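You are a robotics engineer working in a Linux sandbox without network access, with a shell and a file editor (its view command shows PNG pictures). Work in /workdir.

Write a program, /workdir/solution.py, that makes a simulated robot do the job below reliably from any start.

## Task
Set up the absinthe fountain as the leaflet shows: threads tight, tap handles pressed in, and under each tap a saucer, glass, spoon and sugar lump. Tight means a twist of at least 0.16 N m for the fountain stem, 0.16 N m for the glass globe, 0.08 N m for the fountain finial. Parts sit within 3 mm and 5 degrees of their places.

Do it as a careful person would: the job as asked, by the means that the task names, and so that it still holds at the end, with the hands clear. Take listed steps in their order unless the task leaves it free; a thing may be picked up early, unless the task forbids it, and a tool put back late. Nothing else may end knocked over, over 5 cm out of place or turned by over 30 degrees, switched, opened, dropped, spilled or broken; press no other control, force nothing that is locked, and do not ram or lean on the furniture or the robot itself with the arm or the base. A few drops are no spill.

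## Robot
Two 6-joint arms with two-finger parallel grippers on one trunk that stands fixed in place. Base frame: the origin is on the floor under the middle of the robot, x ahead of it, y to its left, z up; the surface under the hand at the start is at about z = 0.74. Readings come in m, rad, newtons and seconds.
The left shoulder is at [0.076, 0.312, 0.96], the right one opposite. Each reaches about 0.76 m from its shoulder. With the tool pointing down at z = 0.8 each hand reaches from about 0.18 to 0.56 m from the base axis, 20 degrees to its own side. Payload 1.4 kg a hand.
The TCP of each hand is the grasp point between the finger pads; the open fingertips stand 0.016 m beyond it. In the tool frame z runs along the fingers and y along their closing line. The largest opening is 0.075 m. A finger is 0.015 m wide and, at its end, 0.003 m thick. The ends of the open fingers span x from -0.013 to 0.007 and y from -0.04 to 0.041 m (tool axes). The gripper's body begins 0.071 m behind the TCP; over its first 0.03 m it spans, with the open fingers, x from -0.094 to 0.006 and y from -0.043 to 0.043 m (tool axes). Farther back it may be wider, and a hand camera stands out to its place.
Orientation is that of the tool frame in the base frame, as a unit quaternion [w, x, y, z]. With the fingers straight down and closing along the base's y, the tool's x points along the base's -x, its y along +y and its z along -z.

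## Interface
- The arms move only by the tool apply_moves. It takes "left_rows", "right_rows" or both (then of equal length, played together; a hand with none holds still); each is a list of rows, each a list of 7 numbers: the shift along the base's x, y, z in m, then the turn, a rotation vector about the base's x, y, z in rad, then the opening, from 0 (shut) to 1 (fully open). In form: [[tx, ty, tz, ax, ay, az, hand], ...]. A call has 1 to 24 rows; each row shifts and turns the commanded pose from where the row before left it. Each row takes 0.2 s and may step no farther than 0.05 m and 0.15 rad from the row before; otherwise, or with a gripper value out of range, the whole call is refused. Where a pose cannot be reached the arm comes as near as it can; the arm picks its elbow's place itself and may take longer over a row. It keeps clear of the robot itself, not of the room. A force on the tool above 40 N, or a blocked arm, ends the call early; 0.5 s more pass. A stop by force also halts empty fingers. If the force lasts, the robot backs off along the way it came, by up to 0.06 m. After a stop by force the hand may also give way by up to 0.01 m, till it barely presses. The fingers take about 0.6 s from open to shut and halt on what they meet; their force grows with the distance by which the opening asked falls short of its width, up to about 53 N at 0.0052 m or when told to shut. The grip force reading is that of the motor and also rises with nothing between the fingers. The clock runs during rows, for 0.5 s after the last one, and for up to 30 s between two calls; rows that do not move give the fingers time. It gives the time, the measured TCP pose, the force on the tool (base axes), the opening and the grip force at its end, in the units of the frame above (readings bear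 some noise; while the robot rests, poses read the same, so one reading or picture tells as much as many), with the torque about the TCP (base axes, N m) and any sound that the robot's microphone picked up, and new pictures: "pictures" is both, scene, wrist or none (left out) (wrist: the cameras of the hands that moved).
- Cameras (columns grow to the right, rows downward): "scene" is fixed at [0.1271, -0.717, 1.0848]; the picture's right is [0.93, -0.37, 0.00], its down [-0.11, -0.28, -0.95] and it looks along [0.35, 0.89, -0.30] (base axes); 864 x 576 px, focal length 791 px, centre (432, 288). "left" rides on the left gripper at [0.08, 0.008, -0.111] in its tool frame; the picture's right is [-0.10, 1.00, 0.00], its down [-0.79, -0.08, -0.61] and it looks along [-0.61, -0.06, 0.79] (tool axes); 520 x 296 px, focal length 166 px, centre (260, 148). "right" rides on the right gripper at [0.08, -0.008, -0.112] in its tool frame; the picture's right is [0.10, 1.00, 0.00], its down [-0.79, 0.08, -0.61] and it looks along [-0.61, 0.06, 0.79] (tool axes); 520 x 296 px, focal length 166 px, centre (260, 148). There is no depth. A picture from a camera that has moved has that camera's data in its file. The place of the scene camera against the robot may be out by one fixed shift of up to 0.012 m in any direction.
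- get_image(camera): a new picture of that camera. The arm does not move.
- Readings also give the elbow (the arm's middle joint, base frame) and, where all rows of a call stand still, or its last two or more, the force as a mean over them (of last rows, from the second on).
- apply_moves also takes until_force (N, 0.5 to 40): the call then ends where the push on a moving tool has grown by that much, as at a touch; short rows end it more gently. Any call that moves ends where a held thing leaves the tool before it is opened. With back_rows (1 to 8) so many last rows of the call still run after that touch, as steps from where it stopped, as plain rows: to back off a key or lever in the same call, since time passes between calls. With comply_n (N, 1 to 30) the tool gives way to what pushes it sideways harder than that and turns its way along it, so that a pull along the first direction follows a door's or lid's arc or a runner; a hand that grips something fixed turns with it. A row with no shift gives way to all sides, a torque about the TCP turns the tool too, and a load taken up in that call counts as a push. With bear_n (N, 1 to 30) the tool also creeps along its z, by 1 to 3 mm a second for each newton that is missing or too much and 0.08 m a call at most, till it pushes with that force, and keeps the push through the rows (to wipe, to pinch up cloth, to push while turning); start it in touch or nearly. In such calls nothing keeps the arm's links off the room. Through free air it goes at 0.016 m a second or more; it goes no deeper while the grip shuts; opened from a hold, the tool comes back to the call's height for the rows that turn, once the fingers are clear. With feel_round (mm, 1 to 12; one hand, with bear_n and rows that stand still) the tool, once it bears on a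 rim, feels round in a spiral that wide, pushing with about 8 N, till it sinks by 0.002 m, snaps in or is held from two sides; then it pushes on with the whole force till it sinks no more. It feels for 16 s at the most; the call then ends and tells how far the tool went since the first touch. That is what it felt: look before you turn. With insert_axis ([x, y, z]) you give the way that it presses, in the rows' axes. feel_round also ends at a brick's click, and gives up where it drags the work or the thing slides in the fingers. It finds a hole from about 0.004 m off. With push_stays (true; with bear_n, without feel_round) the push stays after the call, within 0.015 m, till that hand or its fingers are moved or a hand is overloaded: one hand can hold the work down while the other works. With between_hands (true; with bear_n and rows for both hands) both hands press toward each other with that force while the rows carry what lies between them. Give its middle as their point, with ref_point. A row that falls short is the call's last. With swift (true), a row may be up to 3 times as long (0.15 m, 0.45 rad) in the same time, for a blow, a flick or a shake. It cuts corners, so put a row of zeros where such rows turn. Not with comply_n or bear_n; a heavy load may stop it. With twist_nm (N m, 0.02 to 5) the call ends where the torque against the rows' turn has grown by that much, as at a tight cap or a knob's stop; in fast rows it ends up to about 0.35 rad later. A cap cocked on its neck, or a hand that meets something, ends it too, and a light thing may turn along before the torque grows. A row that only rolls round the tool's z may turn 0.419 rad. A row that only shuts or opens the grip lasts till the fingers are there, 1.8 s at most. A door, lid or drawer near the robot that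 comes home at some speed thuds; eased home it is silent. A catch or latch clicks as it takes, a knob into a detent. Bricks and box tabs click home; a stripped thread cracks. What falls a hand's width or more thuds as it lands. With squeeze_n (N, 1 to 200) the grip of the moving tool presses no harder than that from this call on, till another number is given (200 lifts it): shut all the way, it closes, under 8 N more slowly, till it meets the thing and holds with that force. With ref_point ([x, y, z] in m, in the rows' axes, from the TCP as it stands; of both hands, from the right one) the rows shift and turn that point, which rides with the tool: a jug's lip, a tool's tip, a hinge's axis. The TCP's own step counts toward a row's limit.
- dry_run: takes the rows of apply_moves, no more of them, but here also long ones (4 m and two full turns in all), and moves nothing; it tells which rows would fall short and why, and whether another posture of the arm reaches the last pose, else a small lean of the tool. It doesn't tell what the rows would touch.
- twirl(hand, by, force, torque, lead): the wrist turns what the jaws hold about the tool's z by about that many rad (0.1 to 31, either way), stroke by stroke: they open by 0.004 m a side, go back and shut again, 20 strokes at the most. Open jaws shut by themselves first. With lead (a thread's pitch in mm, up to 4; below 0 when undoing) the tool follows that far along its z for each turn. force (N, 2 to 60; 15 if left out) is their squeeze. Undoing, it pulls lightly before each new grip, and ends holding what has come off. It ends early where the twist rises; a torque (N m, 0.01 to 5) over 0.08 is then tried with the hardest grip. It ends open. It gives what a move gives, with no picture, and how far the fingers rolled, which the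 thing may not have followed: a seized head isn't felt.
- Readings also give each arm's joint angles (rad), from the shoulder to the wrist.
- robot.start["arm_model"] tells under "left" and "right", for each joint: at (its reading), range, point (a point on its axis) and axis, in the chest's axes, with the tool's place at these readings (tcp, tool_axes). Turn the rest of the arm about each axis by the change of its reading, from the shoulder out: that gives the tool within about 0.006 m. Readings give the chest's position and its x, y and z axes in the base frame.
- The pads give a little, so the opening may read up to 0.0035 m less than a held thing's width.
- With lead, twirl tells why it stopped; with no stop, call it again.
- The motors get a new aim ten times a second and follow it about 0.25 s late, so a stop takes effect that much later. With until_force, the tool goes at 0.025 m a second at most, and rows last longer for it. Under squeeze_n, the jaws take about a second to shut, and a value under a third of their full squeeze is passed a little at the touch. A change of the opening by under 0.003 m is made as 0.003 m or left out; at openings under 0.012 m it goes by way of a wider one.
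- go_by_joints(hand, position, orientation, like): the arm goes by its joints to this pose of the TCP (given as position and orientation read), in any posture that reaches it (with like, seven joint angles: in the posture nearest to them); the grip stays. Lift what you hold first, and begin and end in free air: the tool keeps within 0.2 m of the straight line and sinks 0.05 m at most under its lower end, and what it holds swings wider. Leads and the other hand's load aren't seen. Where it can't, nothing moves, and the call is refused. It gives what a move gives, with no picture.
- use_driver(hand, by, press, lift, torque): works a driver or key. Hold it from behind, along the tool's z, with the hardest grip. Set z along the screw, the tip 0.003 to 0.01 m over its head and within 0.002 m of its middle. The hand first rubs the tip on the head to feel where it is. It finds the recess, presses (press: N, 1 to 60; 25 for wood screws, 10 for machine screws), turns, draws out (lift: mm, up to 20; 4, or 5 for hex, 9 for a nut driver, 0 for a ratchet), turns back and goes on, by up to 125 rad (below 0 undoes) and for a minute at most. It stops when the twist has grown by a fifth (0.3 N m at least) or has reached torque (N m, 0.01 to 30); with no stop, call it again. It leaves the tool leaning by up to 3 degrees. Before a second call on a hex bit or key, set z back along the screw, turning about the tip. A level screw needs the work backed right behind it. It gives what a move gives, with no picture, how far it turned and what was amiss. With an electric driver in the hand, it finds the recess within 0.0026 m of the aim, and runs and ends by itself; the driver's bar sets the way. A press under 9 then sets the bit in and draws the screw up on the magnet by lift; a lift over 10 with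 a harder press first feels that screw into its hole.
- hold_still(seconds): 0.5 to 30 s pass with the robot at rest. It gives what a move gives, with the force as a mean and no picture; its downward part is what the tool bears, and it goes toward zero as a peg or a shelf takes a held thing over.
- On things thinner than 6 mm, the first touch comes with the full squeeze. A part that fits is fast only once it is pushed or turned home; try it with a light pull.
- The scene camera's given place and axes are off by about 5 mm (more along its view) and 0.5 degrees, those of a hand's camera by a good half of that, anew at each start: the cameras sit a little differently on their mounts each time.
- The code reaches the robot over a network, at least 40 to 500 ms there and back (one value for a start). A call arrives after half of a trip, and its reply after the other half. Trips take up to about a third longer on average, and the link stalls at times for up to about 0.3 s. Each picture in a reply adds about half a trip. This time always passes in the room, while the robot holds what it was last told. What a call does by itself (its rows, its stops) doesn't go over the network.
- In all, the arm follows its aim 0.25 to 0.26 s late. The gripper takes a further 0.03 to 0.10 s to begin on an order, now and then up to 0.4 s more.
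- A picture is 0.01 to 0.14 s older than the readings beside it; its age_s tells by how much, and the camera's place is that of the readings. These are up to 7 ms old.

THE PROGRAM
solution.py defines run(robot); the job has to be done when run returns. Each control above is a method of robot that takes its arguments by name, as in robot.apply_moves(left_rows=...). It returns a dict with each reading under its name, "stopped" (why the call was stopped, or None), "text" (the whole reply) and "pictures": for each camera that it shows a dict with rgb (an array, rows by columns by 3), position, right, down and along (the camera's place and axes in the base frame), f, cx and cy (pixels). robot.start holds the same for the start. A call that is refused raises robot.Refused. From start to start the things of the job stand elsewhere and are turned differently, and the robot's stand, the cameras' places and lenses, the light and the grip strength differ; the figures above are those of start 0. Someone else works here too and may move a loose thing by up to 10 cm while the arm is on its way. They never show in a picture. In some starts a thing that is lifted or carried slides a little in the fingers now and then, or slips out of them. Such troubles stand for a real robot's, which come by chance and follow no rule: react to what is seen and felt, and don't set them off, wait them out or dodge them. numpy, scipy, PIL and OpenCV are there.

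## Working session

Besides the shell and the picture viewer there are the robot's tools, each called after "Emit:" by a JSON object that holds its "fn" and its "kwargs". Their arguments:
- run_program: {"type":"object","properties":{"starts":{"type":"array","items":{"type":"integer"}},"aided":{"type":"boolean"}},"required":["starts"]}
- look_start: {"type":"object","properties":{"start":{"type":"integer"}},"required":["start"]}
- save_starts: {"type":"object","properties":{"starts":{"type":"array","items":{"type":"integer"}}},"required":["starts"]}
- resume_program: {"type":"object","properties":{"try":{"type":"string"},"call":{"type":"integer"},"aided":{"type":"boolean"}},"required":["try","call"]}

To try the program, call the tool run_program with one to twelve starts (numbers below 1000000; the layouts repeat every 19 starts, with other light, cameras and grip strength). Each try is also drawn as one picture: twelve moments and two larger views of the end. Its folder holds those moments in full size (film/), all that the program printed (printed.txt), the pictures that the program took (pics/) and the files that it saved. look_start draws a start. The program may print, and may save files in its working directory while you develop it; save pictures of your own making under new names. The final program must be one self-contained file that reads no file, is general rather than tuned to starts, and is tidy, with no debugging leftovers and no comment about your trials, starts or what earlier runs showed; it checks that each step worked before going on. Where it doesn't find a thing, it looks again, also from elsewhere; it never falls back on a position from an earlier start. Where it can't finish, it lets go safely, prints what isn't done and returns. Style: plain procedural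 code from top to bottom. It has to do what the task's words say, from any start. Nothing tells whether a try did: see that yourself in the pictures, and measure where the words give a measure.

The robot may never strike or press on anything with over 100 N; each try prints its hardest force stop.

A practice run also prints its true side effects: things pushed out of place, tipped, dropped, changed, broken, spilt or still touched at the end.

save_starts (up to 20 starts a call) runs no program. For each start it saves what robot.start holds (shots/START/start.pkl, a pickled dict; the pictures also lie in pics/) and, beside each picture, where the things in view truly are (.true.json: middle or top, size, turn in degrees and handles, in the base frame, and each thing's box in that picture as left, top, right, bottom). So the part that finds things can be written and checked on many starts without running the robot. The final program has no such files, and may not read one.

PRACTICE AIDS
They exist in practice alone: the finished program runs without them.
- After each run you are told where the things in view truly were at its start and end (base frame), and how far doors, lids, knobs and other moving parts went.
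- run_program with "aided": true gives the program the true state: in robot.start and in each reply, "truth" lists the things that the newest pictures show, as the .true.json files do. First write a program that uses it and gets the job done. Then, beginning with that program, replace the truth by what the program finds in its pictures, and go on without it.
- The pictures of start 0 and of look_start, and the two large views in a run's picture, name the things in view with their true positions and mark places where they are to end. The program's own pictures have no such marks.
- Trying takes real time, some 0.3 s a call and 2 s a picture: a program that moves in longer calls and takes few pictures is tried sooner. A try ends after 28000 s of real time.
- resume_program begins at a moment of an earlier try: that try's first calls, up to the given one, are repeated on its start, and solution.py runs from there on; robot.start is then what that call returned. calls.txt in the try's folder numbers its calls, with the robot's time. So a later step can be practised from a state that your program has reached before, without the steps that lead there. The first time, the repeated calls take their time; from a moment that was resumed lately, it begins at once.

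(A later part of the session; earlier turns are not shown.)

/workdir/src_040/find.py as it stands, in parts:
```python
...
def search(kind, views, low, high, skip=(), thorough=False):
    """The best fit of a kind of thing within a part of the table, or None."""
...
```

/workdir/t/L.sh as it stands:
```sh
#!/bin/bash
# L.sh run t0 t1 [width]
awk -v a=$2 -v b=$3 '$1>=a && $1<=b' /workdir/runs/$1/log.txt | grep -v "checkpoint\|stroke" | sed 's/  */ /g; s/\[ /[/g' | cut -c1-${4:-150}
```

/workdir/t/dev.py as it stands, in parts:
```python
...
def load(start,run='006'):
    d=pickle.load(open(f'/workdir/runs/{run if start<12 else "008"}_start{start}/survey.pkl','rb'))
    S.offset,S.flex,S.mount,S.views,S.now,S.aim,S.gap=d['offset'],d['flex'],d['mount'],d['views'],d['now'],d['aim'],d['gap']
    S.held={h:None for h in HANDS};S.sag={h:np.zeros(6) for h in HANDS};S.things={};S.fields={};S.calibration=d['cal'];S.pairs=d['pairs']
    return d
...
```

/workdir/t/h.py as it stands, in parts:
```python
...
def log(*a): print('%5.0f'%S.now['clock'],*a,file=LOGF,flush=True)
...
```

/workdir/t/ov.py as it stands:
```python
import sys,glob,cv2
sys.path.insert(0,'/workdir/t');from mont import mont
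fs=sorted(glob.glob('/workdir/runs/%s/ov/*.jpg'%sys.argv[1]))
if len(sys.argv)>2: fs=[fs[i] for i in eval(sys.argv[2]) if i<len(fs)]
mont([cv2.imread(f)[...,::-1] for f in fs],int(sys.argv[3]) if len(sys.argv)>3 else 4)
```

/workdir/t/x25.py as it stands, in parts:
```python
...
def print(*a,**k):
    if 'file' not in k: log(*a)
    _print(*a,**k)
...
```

```bash
cd /workdir; cat src/find.py
```

```text
PAINTED = {GOLD: GOLD, WOOD: WOOD, RED: RED, BLUE: BLUE, BLACK: BLACK, WHITE: WHITE, STEEL: WHITE}


def on_table(x, y, yaw, rest):
    return S.table @ pose(axis_turn(2, yaw), np.stack(np.broadcast_arrays(x, y, 0), -1)) @ rest


def up():
    return S.table[:3, 2]


def horizontal(vector):
    return vector - (vector @ up()) * up()


def middle(thing):
    return carry(world_pose(thing), thing.shape.centre)


def grid_over(low, high, step):
    return [np.arange(a, b + step / 2, step) for a, b in zip(low, high)]


def level_warp(view, image, xs, ys, height):
    """What a picture shows at the cells of a level grid over the table, and how far ahead these lie."""
    M = (inv(view.pose) @ S.table)[:3] @ np.array([[xs[1] - xs[0], 0, xs[0]], [0, ys[1] - ys[0], ys[0]], [0, 0, height], [0, 0, 1]])
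    H = np.array([[view.f, 0, view.centre[0]], [0, view.f, view.centre[1]], [0, 0, 1]]) @ M
    depth = np.float32(M[2, 0] * np.arange(len(xs)) + M[2, 2]) + np.float32(M[2, 1] * np.arange(len(ys)))[:, None]
    return cv2.warpPerspective(image, H, (len(xs), len(ys)), flags=cv2.INTER_LINEAR | cv2.WARP_INVERSE_MAP), depth


def cover(mask, view, piece, place):
    pixels, depth = project(view, carry(place @ piece.place, piece.skin[::len(piece.skin) // 500 + 1, :3]))
    if (depth > 0.02).sum() > 3:
        outline = cv2.convexHull(np.int32(pixels[depth > 0.02].round()))
        cv2.polylines(cv2.fillConvexPoly(mask, outline, 1), [outline], True, 1, 3)
    return mask


def open_view(view, paint=None, skip=()):
    """The pixels that show neither an arm nor a known thing of that paint."""
    mask = view.mask.copy()
    pixels, depth = project(view, view.arm[:, :3])
    for (u, v), d, r in zip(pixels[depth > 0.05], depth[depth > 0.05], view.arm[depth > 0.05, 3]):
        cv2.circle(mask, (int(u), int(v)), int(r / d * view.f), 1, -1)
    for thing in S.things.values():
        for piece in thing.shape.pieces:
            if thing.name not in skip and not thing.lost and paint is not None and PAINTED.get(piece.material) == paint:
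                cover(mask, view, piece, place_in(view, thing))
    return np.float32(mask == 0)


def paint_layers(views, paint, xs, ys, heights, skip):
    """For each height, how well the pictures agree that the cells of a grid have that paint."""
    sums = np.zeros((len(heights), len(ys), len(xs), 2), np.float32)
    leaflet = S.things.get("leaflet")
    board = inv(leaflet.pose @ leaflet.shape.pieces[0].place) @ S.table if leaflet else np.eye(4)
    behind = [board[0, 0] * xs + board[0, 1] * ys[:, None] + board[0, 2] * height + board[0, 3] > 0 for height in heights]
    for view in views:
        free = open_view(view, paint, skip)
        screen = cover(np.zeros_like(free), view, leaflet.shape.pieces[0], leaflet.pose) if leaflet else 0 * free
        image = np.dstack([np.float32(likeness(view, np.float32(view.rgb), paint)) * free, free, screen])
        for total, height, far in zip(sums, heights, behind):
            seen, depth = level_warp(view, image, xs, ys, height)
            total += seen[..., :2] * ((depth > 0.04) * (1 - far * seen[..., 2]) / (depth * depth + 0.02))[..., None]
    return sums[..., 0] / (sums[..., 1] + 4)


def yaws_of(form, rest, step):
    upright = rest[2, 2] > 0.999
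    if upright and form.folds == 0:
        return np.zeros(1)
    span = 2 * np.pi / (form.folds if upright else 1)
    return np.linspace(0, span, int(np.clip(span * form.size / step, 6, 72)), endpoint=False)


def best_cells(scores, yaws, xs, ys, rest, apart, count):
    """The places at the highest peaks of scores that are given for each yaw and cell."""
    top = scores.max(0)
    rows, columns = np.nonzero(top == ndimage.maximum_filter(top, 2 * int(apart / (xs[1] - xs[0])) + 1))
    found = []
    for k in np.argsort(-top[rows, columns])[:count]:
        i, j = rows[k], columns[k]
        found.append((float(top[i, j]), on_table(xs[j], ys[i], yaws[scores[:, i, j].argmax()], rest)))
    return found


def paint_scan(form, rest, views, low, high, skip=()):
    """Likely places of a shape on the table, going by its colours."""
    cell = np.clip(form.size / 22, 0.003, 0.007)
    xs, ys = grid_over(low - form.size / 2, high + form.size / 2, cell)
    side = np.arange(-int(form.size / cell) - 4, int(form.size / cell) + 5) * cell
    flat = np.stack(np.meshgrid(side, side), -1).reshape(-1, 2)
    yaws = yaws_of(form, rest, 2.2 * cell)
    scores = np.zeros((len(yaws), len(ys), len(xs)), np.float32)
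    heights = carry(rest, form.skin)[:, 2]
    shown = form.normals @ rest[2, :3] > -0.3
    paints = {PAINTED[m] for m in set(form.paints) if m in PAINTED and (form.paints == m).mean() > 0.03}
    for paint in paints:
        pieces = [p for p in form.pieces if PAINTED.get(p.material) == paint]
        own = shown & np.isin(form.paints, [p.material for p in pieces])
        levels = np.unique(np.round(np.percentile(heights[own], (15, 40, 65, 90)) / 0.003)) * 0.003
        away = np.array([pieces_distance(pieces, carry(inv(rest), np.c_[flat, np.full(len(flat), z)])) for z in levels])
        inside, around = away < 0.53 * cell, (away > 1.3 * cell) & (away < 3.7 * cell)
        masks = np.float32(inside / inside.sum() - 0.8 * around / around.sum()).reshape(len(levels), len(side), -1)
        for layer, mask in zip(paint_layers(views, paint, xs, ys, levels, skip), masks):
            for score, yaw in zip(scores, yaws):
                turn = cv2.getRotationMatrix2D((len(side) // 2,) * 2, -np.degrees(yaw), 1)
                score += cv2.filter2D(layer, -1, cv2.warpAffine(mask, turn, mask.shape)) / len(paints)
    scores[:, :, (xs < low[0]) | (xs > high[0])] = -1
    scores[:, (ys < low[1]) | (ys > high[1])] = -1
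    return best_cells(scores, yaws, xs, ys, rest, min(form.size / 2, 0.02), 5)


def edge_field(view):
    """For eight directions, how much more of an edge each pixel is near than its surroundings are; last, if it is in view."""
    if id(view) not in S.fields:
        image = cv2.GaussianBlur(np.float32(view.rgb), (0, 0), 0.6)
        gx, gy = cv2.Sobel(image, -1, 1, 0) / 8, cv2.Sobel(image, -1, 0, 1) / 8
        xx, yy, xy, light = (cv2.transform(x, THIRDS[None]) for x in (gx * gx, gy * gy, gx * gy, image))
        free, fields = open_view(view), []
        strength = free * (xx + yy) / (xx + yy + (0.5 * view.grain + 0.03 * (light + 20)) ** 2)
        for angle in np.float32(np.arange(8) * np.pi / 4):
            along = np.square(np.square(0.5 + ((xx - yy) * np.cos(angle) + 2 * xy * np.sin(angle)) / (2 * (xx + yy) + 1e-6)))
            near = cv2.GaussianBlur(cv2.dilate(strength * along, np.ones((3, 3))), (0, 0), 1.05)
            fields.append(near - 0.8 * cv2.blur(near, (19, 19)))
        S.fields[id(view)] = view, np.int8(100 * free * np.array(fields + [free]))
    return S.fields[id(view)][1]


def edge_scores(view, form, place, shifts, most=40):
    """How well a picture shows a shape's edges when it is shifted from a place, and how much of them it could show."""
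    edges = edges_in(view, form, place, most=most)
    if len(edges.points) <= 8:
        return np.zeros((2,) + shifts.shape[:-1])
    pixels = project(view, edges.points + shifts[..., None, :])[0]
    u, v = np.moveaxis(np.clip(np.rint(pixels), 0, 2 * view.centre).astype(int), -1, 0)
    turn = np.rint(np.arctan2(edges.across[:, 1], edges.across[:, 0]) * 8 / np.pi).astype(int) % 8
    return np.array([edge_field(view)[turn, v, u].sum(-1), edge_field(view)[8, v, u].sum(-1)])


def edge_scan(form, rest, views, low, high, skip=()):
    """Likely places of a shape on the table, going by its edges."""
    step = np.clip(form.size / 10, 0.002, 0.004)
    xs, ys = grid_over(low, high, step)
    yaws = yaws_of(form, rest, 2.5 * step)
    scores, weights = np.zeros((2, len(yaws), len(ys), len(xs)), np.float32)
    tiles = [(rows, columns) for rows in np.array_split(np.arange(len(ys)), int(np.ptp(ys) / 0.075) + 1)
             for columns in np.array_split(np.arange(len(xs)), int(np.ptp(xs) / 0.075) + 1)]
    centres = [carry(on_table(xs[c].mean(), ys[r].mean(), 0, rest), form.centre) for r, c in tiles]
    chosen = [best_views(views, centre, 7) for centre in centres]
    for view in views:
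        own = [tile for tile, some in zip(tiles, chosen) if any(v is view for v in some)]
        for (rows, columns), k in product(own, range(len(yaws))):
            x, y = xs[columns], ys[rows]
            shifts = np.stack(np.meshgrid(x - x.mean(), y - y.mean()), -1) @ S.table[:3, :2].T
            score, weight = edge_scores(view, form, on_table(x.mean(), y.mean(), yaws[k], rest), shifts)
            scores[k][np.ix_(rows, columns)] += score
            weights[k][np.ix_(rows, columns)] += weight
    return best_cells(scores / (weights + 4000), yaws, xs, ys, rest, min(form.size / 2, 0.02), 5)


def best_views(views, point, count):
    """Near pictures that show a point from different sides."""
    shown = [v for v in views if in_picture(v, *project(v, point), 12) and not behind_hand(v, point)[0]]
    ways = np.array([v.pose[:3, 3] - point for v in shown]).reshape(-1, 3)
    cost, chosen = np.log(norm(ways, axis=1)), []
    if "leaflet" in S.things and shown:
        cost += 2 * blocked(opaque(SHAPES["leaflet"], S.things["leaflet"].pose, -0.005), point + ways, point)
    for _ in range(min(count, len(shown))):
        k = cost.argmin()
        chosen.append(shown[k])
        cost += 0.4 * np.exp((unit(ways) @ unit(ways[k]) - 1) / 0.05)
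        cost[k] = np.inf
    return chosen


def paint_agreement(form, place, views, skip=(), hand=None):
    """The share of a shape's visible skin that has the right colour in the pictures."""
    shares, weights = [0.5], [1e-3]
    for view in views:
        seen = place if hand is None else view.tools[hand] @ place
        points, eye = carry(seen, form.skin), view.pose[:3, 3]
        facing = (unit(eye - points) * (form.normals @ seen[:3, :3].T)).sum(1)
        kept = np.nonzero((facing > 0.4) & in_picture(view, *project(view, points)) & np.isin(form.paints, (GOLD, WOOD, RED, WHITE)))[0]
        kept = kept[::len(kept) // 120 + 1]
        screens = opaque(form, seen) + screens_before(view, carry(seen, form.centre), form.size, skip)
        kept = kept[~blocked(screens, points[kept], eye) & ~behind_arm(view, points[kept])]
        for material in set(form.paints[kept]):
            own = kept[form.paints[kept] == material]
            shares.append(likeness(view, lookup(view.rgb, project(view, points[own])[0][None])[0].astype(np.float32), material).mean())
            weights.append(len(own))
    return np.average(shares, weights=weights)


def intrusion(form, place, skip):
    """How deep a shape at a place would lie in the known things."""
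    points = carry(place, form.skin[::3])
    if any(t.shape is form and t.name not in skip and not t.lost and norm(middle(t) - carry(place, form.centre)) < 0.7 * form.size for t in S.things.values()):
        return form.size
    return max(-room_for(points, 0.0, skip), 0)


def confirm(form, start, views, skip=(), shift=0.008):
    """Fits a shape that rests on the table to the pictures, and scores how well it explains them."""
    views = best_views(views, carry(start, form.centre), 8)
    ranges = [r for r in (0.008, 0.006, 0.004, 0.003, 0.002) if r <= shift] + [0.001, 0.0005]
    result = fit([guess(form, start, doubt(start, shift, 0.0015, 0.01 if start[:3, 2] @ up() > 0.99 else 0.03, 0.3, up()), skip)], views, ranges)
    result.paint = paint_agreement(form, result.place, views, skip)
    result.score = result.support * (1 if GLASS in form.paints else 0.5 + result.paint) * ramp(intrusion(form, result.place, skip), 0.012, 0.005)
    return result


def find_table(views):
    """Finds the table's outline in a picture from above that is put together from the views."""
    xs, ys = grid_over((0.05, -0.7), (0.98, 1.15), 0.004)
    layers = []
    for view in views:
        seen, depth = level_warp(view, np.dstack([np.log(view.rgb * view.balance + 10), open_view(view)]), xs, ys, 0)
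        layers.append(np.where((seen[..., 3:] > 0.99) & (np.abs(depth[..., None] - 0.3) < 0.25), seen[..., :3], 9).astype(np.float16))
    layers = np.sort(layers, 0)
    top = np.float32(np.take_along_axis(layers, (layers < 9).sum(0, keepdims=True) // 2, 0)[0])
    change = top - np.median(top[(np.abs(ys + 0.1) < 0.2)][:, np.abs(xs - 0.5) < 0.2], (0, 1))
    like = np.float32(np.exp(-change.var(2) / 0.04 ** 2 - change.mean(2) ** 2 / 0.5 ** 2))
    beyond = (np.abs(np.stack(np.meshgrid(*grid_over(-TABLE_HALF - 0.12, TABLE_HALF + 0.12, 0.004)), -1)) - TABLE_HALF).max(-1)
    mask = np.float32(-np.sign(beyond) * (np.abs(beyond) < 0.018))
    yaws = rad(np.arange(-10, 10.1, 0.5))
    turns = [cv2.getRotationMatrix2D((mask.shape[1] / 2, mask.shape[0] / 2), -np.degrees(yaw), 1) for yaw in yaws]
    scores = np.array([cv2.filter2D(like, -1, cv2.warpAffine(mask, turn, mask.shape[::-1]), borderType=cv2.BORDER_CONSTANT) for turn in turns])
    start = best_cells(scores, yaws, xs, ys, np.eye(4), 0.05, 1)[0][1]
    S.table = fit([guess(TABLE, start, doubt(start, 0.01, 0.01, 0.02, 0.02))], views, (0.01, 0.008, 0.006, 0.004, 0.003, 0.002, 0.001, 0.001)).place


def search(kind, views, low, high, skip=(), thorough=False):
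    """The best fit of a kind of thing within a part of the table, or None."""
    form = SHAPES[kind]
    scan = edge_scan if thorough or kind in ("glass", "guard", "sugar", "globe") else paint_scan
    sought, rests = BALL if kind == "globe" else form, form.rests[:None if thorough else form.usual]
    proposals = sorted((p for rest in (BALL.rests if sought is BALL else rests) for p in scan(sought, rest, views, low, high, skip)), key=lambda p: -p[0])
    starts = [start for value, start in proposals if value > 0.5 * proposals[0][0] and intrusion(sought, start, skip) < 0.02][:4 + 3 * thorough]
    results = sorted((confirm(sought, start, views, skip) for start in starts), key=lambda r: -r.score)
    if results and any(rest[2, 2] < 0.9 for rest in rests):
        spots = [carry(inv(S.table) @ r.place, sought.centre)[:2] for r in results[:1 + (sought is BALL)]]
        results = [] if sought is BALL else results
        for spot, rest in product(spots, rests):
            near = edge_scan(form, rest, views, spot - form.size / 4, spot + form.size / 4, skip)
            results += [confirm(form, start, views, skip, 0.004) for value, start in near[:2] if value > 0.7 * near[0][0]]
    return max(results, key=lambda r: r.score, default=None)


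def level_table(views):
    """Sets the table's plane by the heights at which the things on it are seen."""
    rows = []
    for thing in [t for t in S.things.values() if t.kind in ("plinth", "saucer", "lid", "dish", "holder", "rack", "washer stand", "bar stand", "guard")]:
        result = fit([guess(thing.shape, thing.pose, doubt(thing.pose, 0.004, 0.005, 0.01, 0.03, up()), [thing.name])],
                     best_views(views, middle(thing), 12), (0.003, 0.002, 0.001, 0.0005))
        thing.pose = result.place
        x, y, z = carry(inv(S.table), result.place[:3, 3])
        rows.append(np.array([1, x, y, z]) / np.sqrt(result.spread[5, 5] + 0.0005 ** 2))
    rows = np.r_[rows, np.diag([100, 200, 200, 0])]
    lift, along_x, along_y = np.linalg.lstsq(rows[:, :3], rows[:, 3])[0]
    S.table = S.table @ pose(rot([along_y, -along_x, 0]), (0, 0, lift))
```

```bash
cd /workdir; cat > t/tt.py <<'E'
import sys,pickle
run,kind=sys.argv[1:3];a=float(sys.argv[3]) if len(sys.argv)>3 else 0;b=float(sys.argv[4]) if len(sys.argv)>4 else 1e9
last={}
for c in pickle.load(open(f'/workdir/runs/{run}/calls.pkl','rb')):
    o=c[3];clock=o.get('clock',clock if 'clock' in dir() else 0)
    for t in o.get('truth') or []:
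        if kind in t['name']:
            s=(tuple(round(x*1000) for x in t['centre']),t.get('yaw'),t.get('tilt'))
            if s not in last and a<=clock<=b: print(c[0],'%.0f'%clock,t['name'],*s)
            last[s]=1
E
python3 t/tt.py 042_start49 globe 700; python3 t/tt.py 042_start33 guard 1690;  python3 t/tt.py 042_start34 globe 780 1000; python3 t/tt.py 042_start36 bar 500; python3 t/ov.py 042_start49 "[68,69,70,71,72,73,74,75]" 4
```

```text
484 751 glass globe (668, -154, 795) 123.0 66
485 755 glass globe (684, -176, 805) 89.0 122
488 764 glass globe (486, -30, 807) 85.0 124
489 765 glass globe (486, -30, 806) 84.0 124
491 770 glass globe (513, -26, 825) -15.0 101
492 770 glass globe (513, -25, 825) -15.0 101
494 772 glass globe (513, -22, 798) -14.0 101
495 773 glass globe (513, -22, 799) -14.0 100
496 774 glass globe (512, -23, 798) -14.0 101
497 776 glass globe (511, -23, 795) -14.0 101
498 778 glass globe (509, -32, 796) -17.0 91
499 779 glass globe (495, -37, 794) -15.0 83
1115 1703 ice guard (457, -214, 797) 141.0 0
1116 1705 ice guard (458, -212, 825) 142.0 1
1119 1708 ice guard (387, -131, 758) 65.0 98
1120 1712 ice guard (380, -131, 756) 61.0 100
453 831 glass globe (667, -98, 795) -141.0 66
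461 840 glass globe (667, -98, 796) -141.0 65
466 847 glass globe (666, -97, 795) -141.0 67
467 851 glass globe (644, -102, 795) -143.0 66
476 878 glass globe (650, -112, 797) -93.0 66
519 970 glass globe (650, -111, 796) -92.0 65
520 973 glass globe (648, -111, 821) -92.0 65
523 982 glass globe (511, 23, 1330) -52.0 72
524 988 glass globe (439, 320, 1086) 15.0 2
530 999 glass globe (438, 321, 1087) 16.0 1
356 653 tap bar (312, 284, 809) -90.0 0
359 660 tap bar (441, 242, 1017) -95.0 0
361 668 tap bar (441, 242, 1017) -94.0 0
365 672 tap bar (444, 242, 1017) -94.0 0
366 673 tap bar (445, 243, 1008) -94.0 0
367 674 tap bar (444, 243, 1009) -94.0 0
368 675 tap bar (444, 243, 1010) -94.0 0
372 679 tap bar (445, 243, 1010) -94.0 0
375 682 tap bar (444, 243, 1008) -94.0 0
376 684 tap bar (445, 243, 1010) -94.0 1
378 686 tap bar (444, 243, 1007) -94.0 0
379 687 tap bar (444, 243, 1006) -94.0 0
380 688 tap bar (444, 243, 1003) -94.0 0
382 691 tap bar (445, 243, 1001) -94.0 1
383 692 tap bar (445, 243, 987) -94.0 0
384 694 tap bar (444, 243, 976) -94.0 1
385 695 tap bar (444, 243, 975) -94.0 0
689 1167 tap bar (445, 243, 975) -94.0 0
763 1302 tap bar (444, 243, 975) -93.0 0
816 1386 tap bar (444, 243, 975) -93.0 1
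818 1390 tap bar (445, 243, 975) -94.0 1
820 1397 tap bar (444, 243, 975) -94.0 1
907 1541 tap bar (444, 243, 975) -92.0 0
908 1546 tap bar (445, 243, 975) -92.0 1
909 1552 tap bar (444, 243, 975) -91.0 1
910 1553 tap bar (445, 243, 975) -91.0 0
941 1603 tap bar (444, 243, 975) -91.0 0
942 1605 tap bar (444, 243, 975) -88.0 1
945 1608 tap bar (444, 243, 975) -90.0 0
966 1641 tap bar (444, 243, 975) -89.0 1
967 1643 tap bar (444, 243, 975) -89.0 0
```

View /workdir/t/a.png

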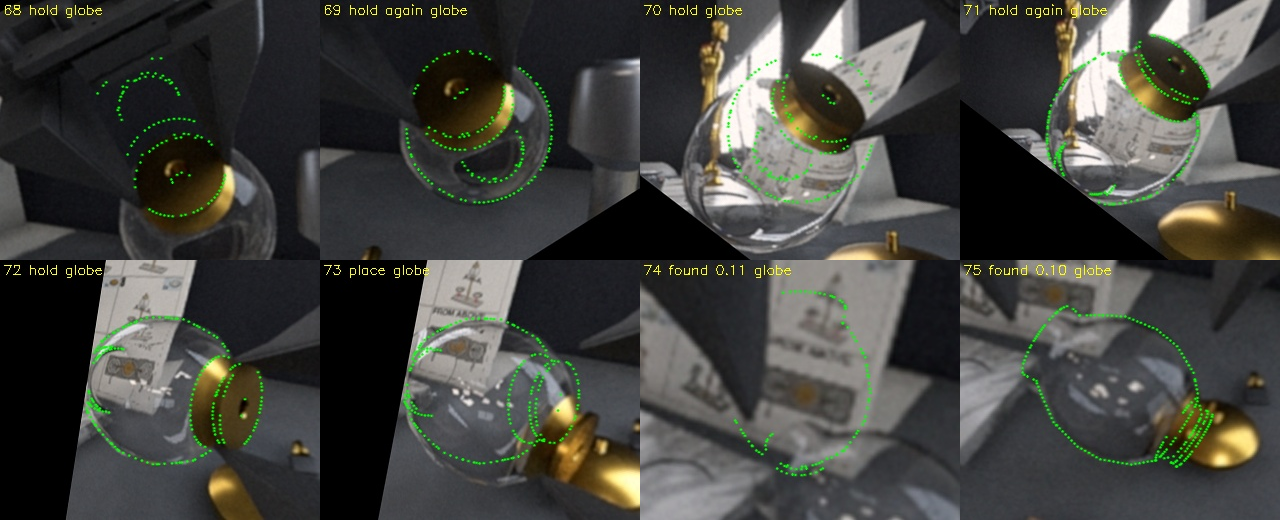

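```bash
cd /workdir; for d in runs/03[6-9]* runs/04[02]*; do [ -f $d/log.txt ] || continue; awk -v d=$(basename $d) '/===== globe/{if(s)print s; s=d" "$1" "$4" "$5" z"$9$10" "$11" "$12" "$NF; n=0; on=1; next} /=====/{on=0} on&&/shut, exp/{s=s" g"$(NF-2)"/"$NF} on&&/hold again/{s=s" AGAIN"} on&&/TROUBLE/{s=s" {"$4" "$5" "$6"}"} END{print s}' $d/log.txt; done | cut -c1-170
```

```text
039_start19 724 right c3.7 z0.136.1] w66/73 p29/-11 final g66.6/29 AGAIN {globe met something}
039_start20 726 left c2.9 z0.135.] w67/75 p6/6 final g66.4/30 {globe did not} {globe did not}
039_start22 832 left c1.7 z0.136.5] w67/75 p35/35 final g66.6/34
039_start24 716 right c3.4 z0.136.7] w65/75 p15/-9 final g66.1/36 AGAIN {globe moved in} {globe met something}
039_start26 808 right c3.2 z0.134.7] w67/75 p30/6 final g66.1/34 AGAIN {globe met something} {globe met something} {globe met something} {globe met something} {globe did 
039_start32 824 left c4.0 z0.136.4] w68/75 p33/-15 final {globe is not}
039_start32 888 left c4.8 z0.134.9] w67/74 p37/-15 final g65.3/31 {globe slipped out}
039_start32 959 left c3.2 z0.136.6] w65/75 p15/-8 final {globe lies otherwise}
039_start32 983 left c3.2 z0.135.9] w66/75 p9/-1 final g0.0/40 {globe was not}
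039_start32 1056 left c3.3 z0.136.6] w67/75 p15/2 final g66.7/31 {globe did not}
040_start21 893 left c4.0 z0.136.5] w66/73 p20/26 final g66.3/30 AGAIN {globe did not}

040_start25 701 left c1.9 z0.137.9] w66/75 p12/13 final g65.5/33 AGAIN {globe moved in}
040_start27 974 left c1.7 z0.137.7] w67/75 p32/32 final g67.0/30 AGAIN {globe moved in} {globe did not} AGAIN
040_start29 1342 right c2.8 z0.137.4] w66/75 p18/45 stop g65.3/32
040_start29 1395 left c1.5 z0.137.9] w67/75 p40/40 final {lid has been}
040_start29 1438 left c1.5 z0.137.9] w67/75 p34/34 final g66.5/32 AGAIN {globe moved in}
040_start30 807 right c3.7 z2.2]w52/74 p45/46 to stop g49.0/31 AGAIN {is no spot} {is no spot} {is no spot} {is no spot} {is no spot} {is no spot} {is no spot} {is no spo
040_start31 783 left c4.3 z0.137.9] w66/75 p31/-10 final g66.8/34 AGAIN
042_start33 743 right c7.3 z3.4]w52/74 p35/34 to stop g49.1/33 AGAIN
042_start33 814 right c4.1 z0.135.7] w67/74 p19/12 final g65.1/32 {globe did not} {globe did not}
042_start34 806 left c3.7 z0.137.5] w66/75 p3/7 final g65.3/34 {globe slipped out}
042_start34 939 left c4.4 z0.136.7] w66/75 p11/-5 final g66.7/34
042_start35 681 left c2.5 z0.137.5] w66/75 p9/20 final g65.3/34 {globe did not}
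042_start36 771 right c3.0 z0.136.4] w66/75 p14/-11 final g66.2/30 {globe did not}
042_start37 763 left c5.1 z0.137.4] w66/75 p21/55 final g65.1/30
042_start48 874 right c2.9 z0.135.9] w67/75 p18/45 stop g65.3/32
042_start48 922 left c1.6 z0.137.8] w67/75 p33/33 final {lid has been}
042_start48 964 left c1.6 z0.137.8] w67/75 p33/33 final g65.1/32
042_start49 734 right c6.9 z3.9]w52/66 p36/37 to stop g49.7/31 AGAIN
```

```bash
cd /workdir; t/L.sh 042_start36 880 990 140 | grep -v "\] place\|align bar"; echo; t/L.sh 042_start36 1490 1690 140 | grep -v "\] place\|inspect bar"
```

```text
 881 dab [0. 1.7 -0. ] [1. 2.4 -0. ] h 7.2 mouth 4.6 F[0.6 0. -4.4] M[0.01, 0.02, 0.05] gap 66.2 grip 29
 898 dab [-0.8 1.3 0. ] [-0.9 0.6 0. ] h 6.1 mouth 4.6 F[0.6 -0.6 -2.6] M[-0.07, 0.03, -0.01] gap 66.2 grip 29
 907 dab [1.4 -0.2 -0. ] [1.1 -1. -0. ] h 10.1 mouth 4.6 F[0.3 0.2 -4.6] M[-0.07, 0.04, 0.01] gap 66.2 grip 30
 924 dab [-0.7 2.3 0. ] [-0.3 2.4 0. ] h 6.5 mouth 4.6 F[1.2 0.8 -2.9] M[0.0, 0.01, -0.02] gap 66.2 grip 30
 934 TROUBLE the globe did not go in
 945 [68] hold globe d[2.2 -2.3 -1.2] r[-0.1 0.3 -0.7] sup [36 27] [164 153]
 945 [69] align globe d[-0.1 -0.1 -0.4] r[-0. 0.2 -0. ] sup [37 27] [168 149]
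 954 [73] align globe d[-0. 0.2 -0.2] r[0. 0.1 0.1] sup [33 27] [170 164]
 970 dab [0. 0. 0.] [-0.7 -0.3 0. ] h 2.9 mouth 4.6 F[0.6 0.7 -2.7] M[-0.16, 0.1, -0.02] gap 66.2 grip 29
 979 dab [0.8 0.4 -0. ] [0.3 0.6 -0. ] h 3.1 mouth 4.6 F[-1.5 -2.4 -3.4] M[-0.11, 0.07, -0.02] gap 66.2 grip 30
 989 dab [0.2 -1.6 -0. ] [0.4 -1.3 -0. ] h 1.4 mouth 4.6 F[1.6 1.9 -3.3] M[-0.1, 0.0, 0.02] gap 66.2 grip 30

 1507 [109] hold handle 2 d[0.3 -0. -0.2] r[0. 0.2 -0.1] sup [28 8] [111 25]
 1507 [110] align handle 2 d[0.3 0. -0.6] r[0. 0.3 -0. ] sup [29 11] [111 28]
 1507 [112] align bar d[0.1 -1.7 0. ] r[0.1 -0. -0.6] sup [45 58] [183 169]
 1519 [114] align handle 2 d[0.2 0. -0.7] r[0. 0.7 -0. ] sup [30 25] [107 22]
 1519 [116] align bar d[0.3 -0.4 0. ] r[0.1 -0. 0. ] sup [42 57] [175 157]
 1530 dab [0. 0. 0.] [-0. -0.6 0. ] h 7.8 mouth 9.7 F[-0.3 0.1 1.7] M[-0.02, 0.02, 0.02] gap 23.2 grip 28
 1539 dab [0.4 1.2 -0. ] [0.9 0.5 -0. ] h 5.8 mouth 9.7 F[0.6 -0.2 0.8] M[0.0, 0.02, -0.03] gap 23.2 grip 28
 1541 at 0.0 push 0.0 [-0.4 -0.7 0.9] F[0.7 0.3 1.3] M[-0.04, 0.02, 0.01] gap 23.2 grip 28
 1546 press 16.1 [-0.2 0.2 1.1] F[-1.9 -0.2 0.7] M[-0.04, 0.08, -0.01] gap 23.2 grip 29
 1546 #909 apply_moves heard: snap
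 1552 press 17.6 [-1.8 1.1 -0.3] F[-1.3 -0.1 0.2] M[0.01, 0.1, 0.09] gap 23.2 grip 28
 1558 [118] inspect handle 2 d[-1.7 0.4 -0.6] r[-0.6 0.7 2.9] sup [32 28] [57 36]
 1558 off [2. 0.5 -0.1] 1.2 deg
 1575 [122] inspect handle 2 d[-2.7 -0.1 0. ] r[-0.2 1.5 -1.8] sup [30 26 33 23 33] [59 37 107 117 105]
 1575 off [0.7 0.2 0.1] 4.0 deg
 1575 TRUE handle 2 par [-12. -171.8] nom [-12. -171.8] z 240 yaw 1 tilt 0
 1575 TROUBLE the handle 2 sits off its place
 1575 ===== handle 2 left c4.3 at [0. -2. 26.5] w22/36 p7/5 to [453.3 332.9 977. ] final
 1603 shut, expected 21.6 F[-0.1 -0.3 0.2] M[0.01, 0.0, 0.01] gap 23.3 grip 29
 1606 [129] hold handle 2 d[-0.2 -0.2 -0.3] r[-0. 0.3 -0. ] sup [23] [106]
 1606 #945 apply_moves heard: pop
 1616 [130] hold handle 2 d[-0.1 0.1 -0. ] r[-0. -0.3 0.1] sup [26 10] [120 9]
 1616 [131] align handle 2 d[-0.2 0. 0.3] r[-0. -0.3 0.1] sup [26 29] [122 9]
 1616 [133] align bar d[1.1 0.7 0. ] r[0.1 0. 3.1] sup [43 68] [175 130]
 1622 [135] align handle 2 d[0.2 -0. 0.2] r[-0. -0.5 0.1] sup [26 0] [117 0]
 1622 [137] align bar d[0.5 -0.6 -0. ] r[-0. 0. 0.] sup [42 66] [169 140]
 1634 dab [0. 0. 0.] [0.3 1. -0. ] h 5.3 mouth 9.7 F[2. 0. 0.3] M[-0.01, 0.0, 0.04] gap 23.4 grip 30
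 1636 at 0.0 push 0.0 [-0.4 -0.2 3.4] F[0.1 0.8 0.5] M[-0.05, 0.04, 0.02] gap 23.4 grip 29
 1636 #966 apply_moves heard: snap
 1641 press 16.1 [-1.5 -0.5 -0.5] F[0. 1. 0.3] M[0.06, 0.14, 0.05] gap 23.4 grip 30
 1648 [139] inspect handle 2 d[-1.8 0.2 -0.6] r[-0.6 0.8 3. ] sup [36 34] [62 42]
 1648 off [0.2 0.7 -0.2] 2.3 deg
 1668 [143] inspect handle 2 d[-2.2 0. -0.2] r[-0. 0.2 4. ] sup [34 33 36 31 35] [61 41 108 106 69]
 1668 off [0.3 0.3 0.1] 2.9 deg
 1668 TRUE handle 2 par [-8. 0.2] nom [-8. 0.2] z 240 yaw 7 tilt 0
 1668 ===== guard left c2.9 at [0. 0. 109.8] w13/25 p25/26 to [452.5 246.6 1016.1] final
```

```bash
cd /workdir; cat > t/yaws.py <<'E'
import sys,pickle,glob,re
for d in sorted(glob.glob(f'/workdir/runs/{sys.argv[1]}*')):
    L=open(d+'/log.txt').read()
    m=re.search(r'(\d+) checkpoint globe call',L)
    if not m: continue
    t0=float(m.group(1));cur={};last=None;out=[]
    marks=[(float(a),b) for a,b in re.findall(r'(\d+) checkpoint (\w+) call',L)]
    for c in pickle.load(open(d+'/calls.pkl','rb')):
        o=c[3];clock=o.get('clock',0) or clock
        for t in o.get('truth') or []:
            for k in('plinth','stem','bar','globe'):
                if t['name'].endswith(k): cur[k]=t.get('yaw')
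        if clock>=t0-15 and len(cur)==4:
            s=(cur['plinth'],cur['stem'],cur['bar'],cur['globe'])
            if last is None: base=s;out.append('bar-plinth %d:'%((s[2]-s[0]+90)%180-90))
            elif s!=last: out.append('%s[%s]'%(next((b for a,b in marks if a>=clock),'end')[:7].replace('handle','h'),' '.join('%d'%((a-b+180)%360-180) for a,b in zip(s,base))))
            last=s
    keep=[o for i,o in enumerate(out) if i==len(out)-1 or o.split('[')[0]!=out[i+1].split('[')[0]]
    print(d.split('/')[-1],' '.join(keep))
E
python3 t/yaws.py 042; python3 t/yaws.py 040; python3 t/yaws.py 039
```

```text
042_start33 bar-plinth 0: h1[0 0 -1 0] h2[0 0 -1 0]
042_start34 bar-plinth 0: h1[0 0 1 0] h2[0 1 0 0]
042_start35 bar-plinth 0: h1[0 0 -1 0] h2[0 0 1 0]
042_start36 bar-plinth 1: h1[0 0 -1 0] h2[0 1 4 0]
042_start37 bar-plinth -1: h1[0 0 -1 0] h2[0 1 0 1]
042_start48 bar-plinth -1: h1[0 0 0 0] h2[0 0 2 0] spoon2[0 0 0 0]
040_start21 bar-plinth -2: h1[0 0 0 0]
040_start25 bar-plinth -1: h2[0 0 1 0]
040_start27 bar-plinth 0: h1[0 0 1 0] h2[0 0 2 0]
040_start29 bar-plinth 0: h1[0 0 -2 0] h2[0 0 -1 0]
040_start31 bar-plinth 0: h1[0 0 -1 0] h2[0 0 -1 0]
039_start19 bar-plinth 0: h1[0 0 -1 0] h2[0 0 1 0] spoon2[0 0 0 0]
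039_start20 bar-plinth -1: end[0 0 -20 0]
039_start22 bar-plinth 0: h1[0 0 1 0]
039_start24 bar-plinth -1: h1[0 0 -1 0] h2[0 0 2 0]
039_start26 bar-plinth 0: h2[0 0 -1 0]
039_start32 bar-plinth 1: h1[0 0 -4 0] h2[0 0 -3 0]
```

```bash
cd /workdir; cat > t/hy.py <<'E'
import sys,pickle,glob,re,numpy as np
for d in sorted(sum((glob.glob(f'/workdir/runs/{r}*') for r in sys.argv[1].split(',')),[])):
    if not glob.glob(d+'/cp_handle1.pkl'): continue
    L=open(d+'/log.txt').read().split('\n');bar=None;H={}
    for c in pickle.load(open(d+'/calls.pkl','rb')):
        for t in c[3].get('truth') or []:
            if t['name']=='tap bar': bar=t
        for t in c[3].get('truth') or []:
            if t['name']=='tap handle' and bar and abs(t['centre'][2]-.996)<.002: H[1+(t['centre'][1]>bar['centre'][1])]=((t['yaw']-bar['yaw']+90)%180-90,t['tilt'])
    out=[]
    for n in (1,2):
        i=next((i for i,l in enumerate(L) if f'checkpoint handle{n} ' in l),None)
        if i is None: continue
        off=next(l for l in L[i::-1] if ' off [' in l).split(']')[-1];g=next(l for l in L[i::-1] if '===== handle' in l);ins=[l for l in L[i::-1] if f'inspect handle' in l][0]
        k=re.search(r'\[(\d+)\]',ins).group(1)
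        out.append('h%d true %s meas%s %s [%s] sup %s'%(n,H.get(n,'?'),off,' '.join(re.findall(r' [wp]-?\d\S+',g)),k,re.search(r'sup \[(.*?)\]',ins).group(1)))
    print(d.split('/')[-1][:3]+d.split('start')[-1],' | '.join(out).replace('  ',' '))
E
python3 t/hy.py 039,040,042
```

```text
03919 h1 true (0.0, 0) meas 1.3 deg w22/44 p75/-1 [114] sup 35 32 | h2 true (-3.0, 0) meas 1.0 deg w22/44 p76/-1 [135] sup 37 26
03922 h1 true (-3.0, 0) meas 1.1 deg w22/44 p-2/-2 [119] sup 30 21 | h2 true (-1.0, 0) meas 2.8 deg w22/44 p72/3 [146] sup 36 19 21 24 20
03924 h1 true (0.0, 0) meas 0.8 deg w22/44 p73/1 [97] sup 36 23 | h2 true (-2.0, 0) meas 0.7 deg w22/44 p74/1 [138] sup 39 28
03926 h1 true (1.0, 0) meas 1.4 deg w22/36 p73/2 [144] sup 30 20 | h2 true (2.0, 0) meas 1.4 deg w22/36 p71/2 [161] sup 43 22
03932 h1 true (0.0, 0) meas 0.4 deg w22/44 p73/2 [136] sup 33 31 41 28 29 | h2 true (-1.0, 0) meas 0.4 deg w22/29 p53/22 [159] sup 35 19
04021 h1 true (0.0, 0) meas 0.7 deg w22/29 p78/-3 [105] sup 36 | h2 true (1.0, 0) meas 2.0 deg w22/44 p67/9 [128] sup 43 36
04025 h1 true ? meas 1.2 deg w22/36 p78/-4 [90] sup 38 27 | h2 true (-1.0, 0) meas 1.3 deg w22/36 p59/17 [112] sup 38 30
04027 h1 true ? meas 2.2 deg w22/44 p84/-9 [129] sup 46 32 | h2 true ? meas 2.4 deg w22/36 p73/3 [150] sup 34 37 38 30 42
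04029 h1 true (1.0, 0) meas 0.7 deg w22/44 p77/-1 [120] sup 35 21 | h2 true (-1.0, 0) meas 2.4 deg w22/44 p71/3 [147] sup 35 34 27 31 22
04031 h1 true ? meas 0.9 deg w22/36 p75/-1 [92] sup 39 41 | h2 true ? meas 1.0 deg w22/44 p69/5 [115] sup 39 39
04233 h1 true (1.0, 0) meas 1.2 deg w22/36 p65/10 [133] sup 37 31 | h2 true (-1.0, 0) meas 0.9 deg w22/36 p76/-1 [156] sup 46
04234 h1 true ? meas 3.2 deg w22/36 p72/4 [104] sup 40 37 36 37 28 | h2 true ? meas 1.6 deg w22/44 p79/-4 [127] sup 42 30
04235 h1 true ? meas 1.2 deg w22/36 p84/-9 [97] sup 35 24 | h2 true ? meas 1.3 deg w22/36 p79/-2 [120] sup 37 30
04236 h1 true (0.0, 0) meas 1.5 deg w22/44 p77/-2 [95] sup 44 34 | h2 true (2.0, 0) meas 2.9 deg w22/36 p7/5 [143] sup 34 33 36 31 35
04237 h1 true ? meas 1.6 deg w22/36 p86/-10 [92] sup 35 36 | h2 true ? meas 1.2 deg w22/36 p57/19 [119] sup 41 25 40 45 41
04248 h1 true ? meas 1.7 deg w22/36 p83/-7 [113] sup 39 38 | h2 true ? meas 0.6 deg w22/44 p75/-0 [140] sup 37 42 38 33 38
```

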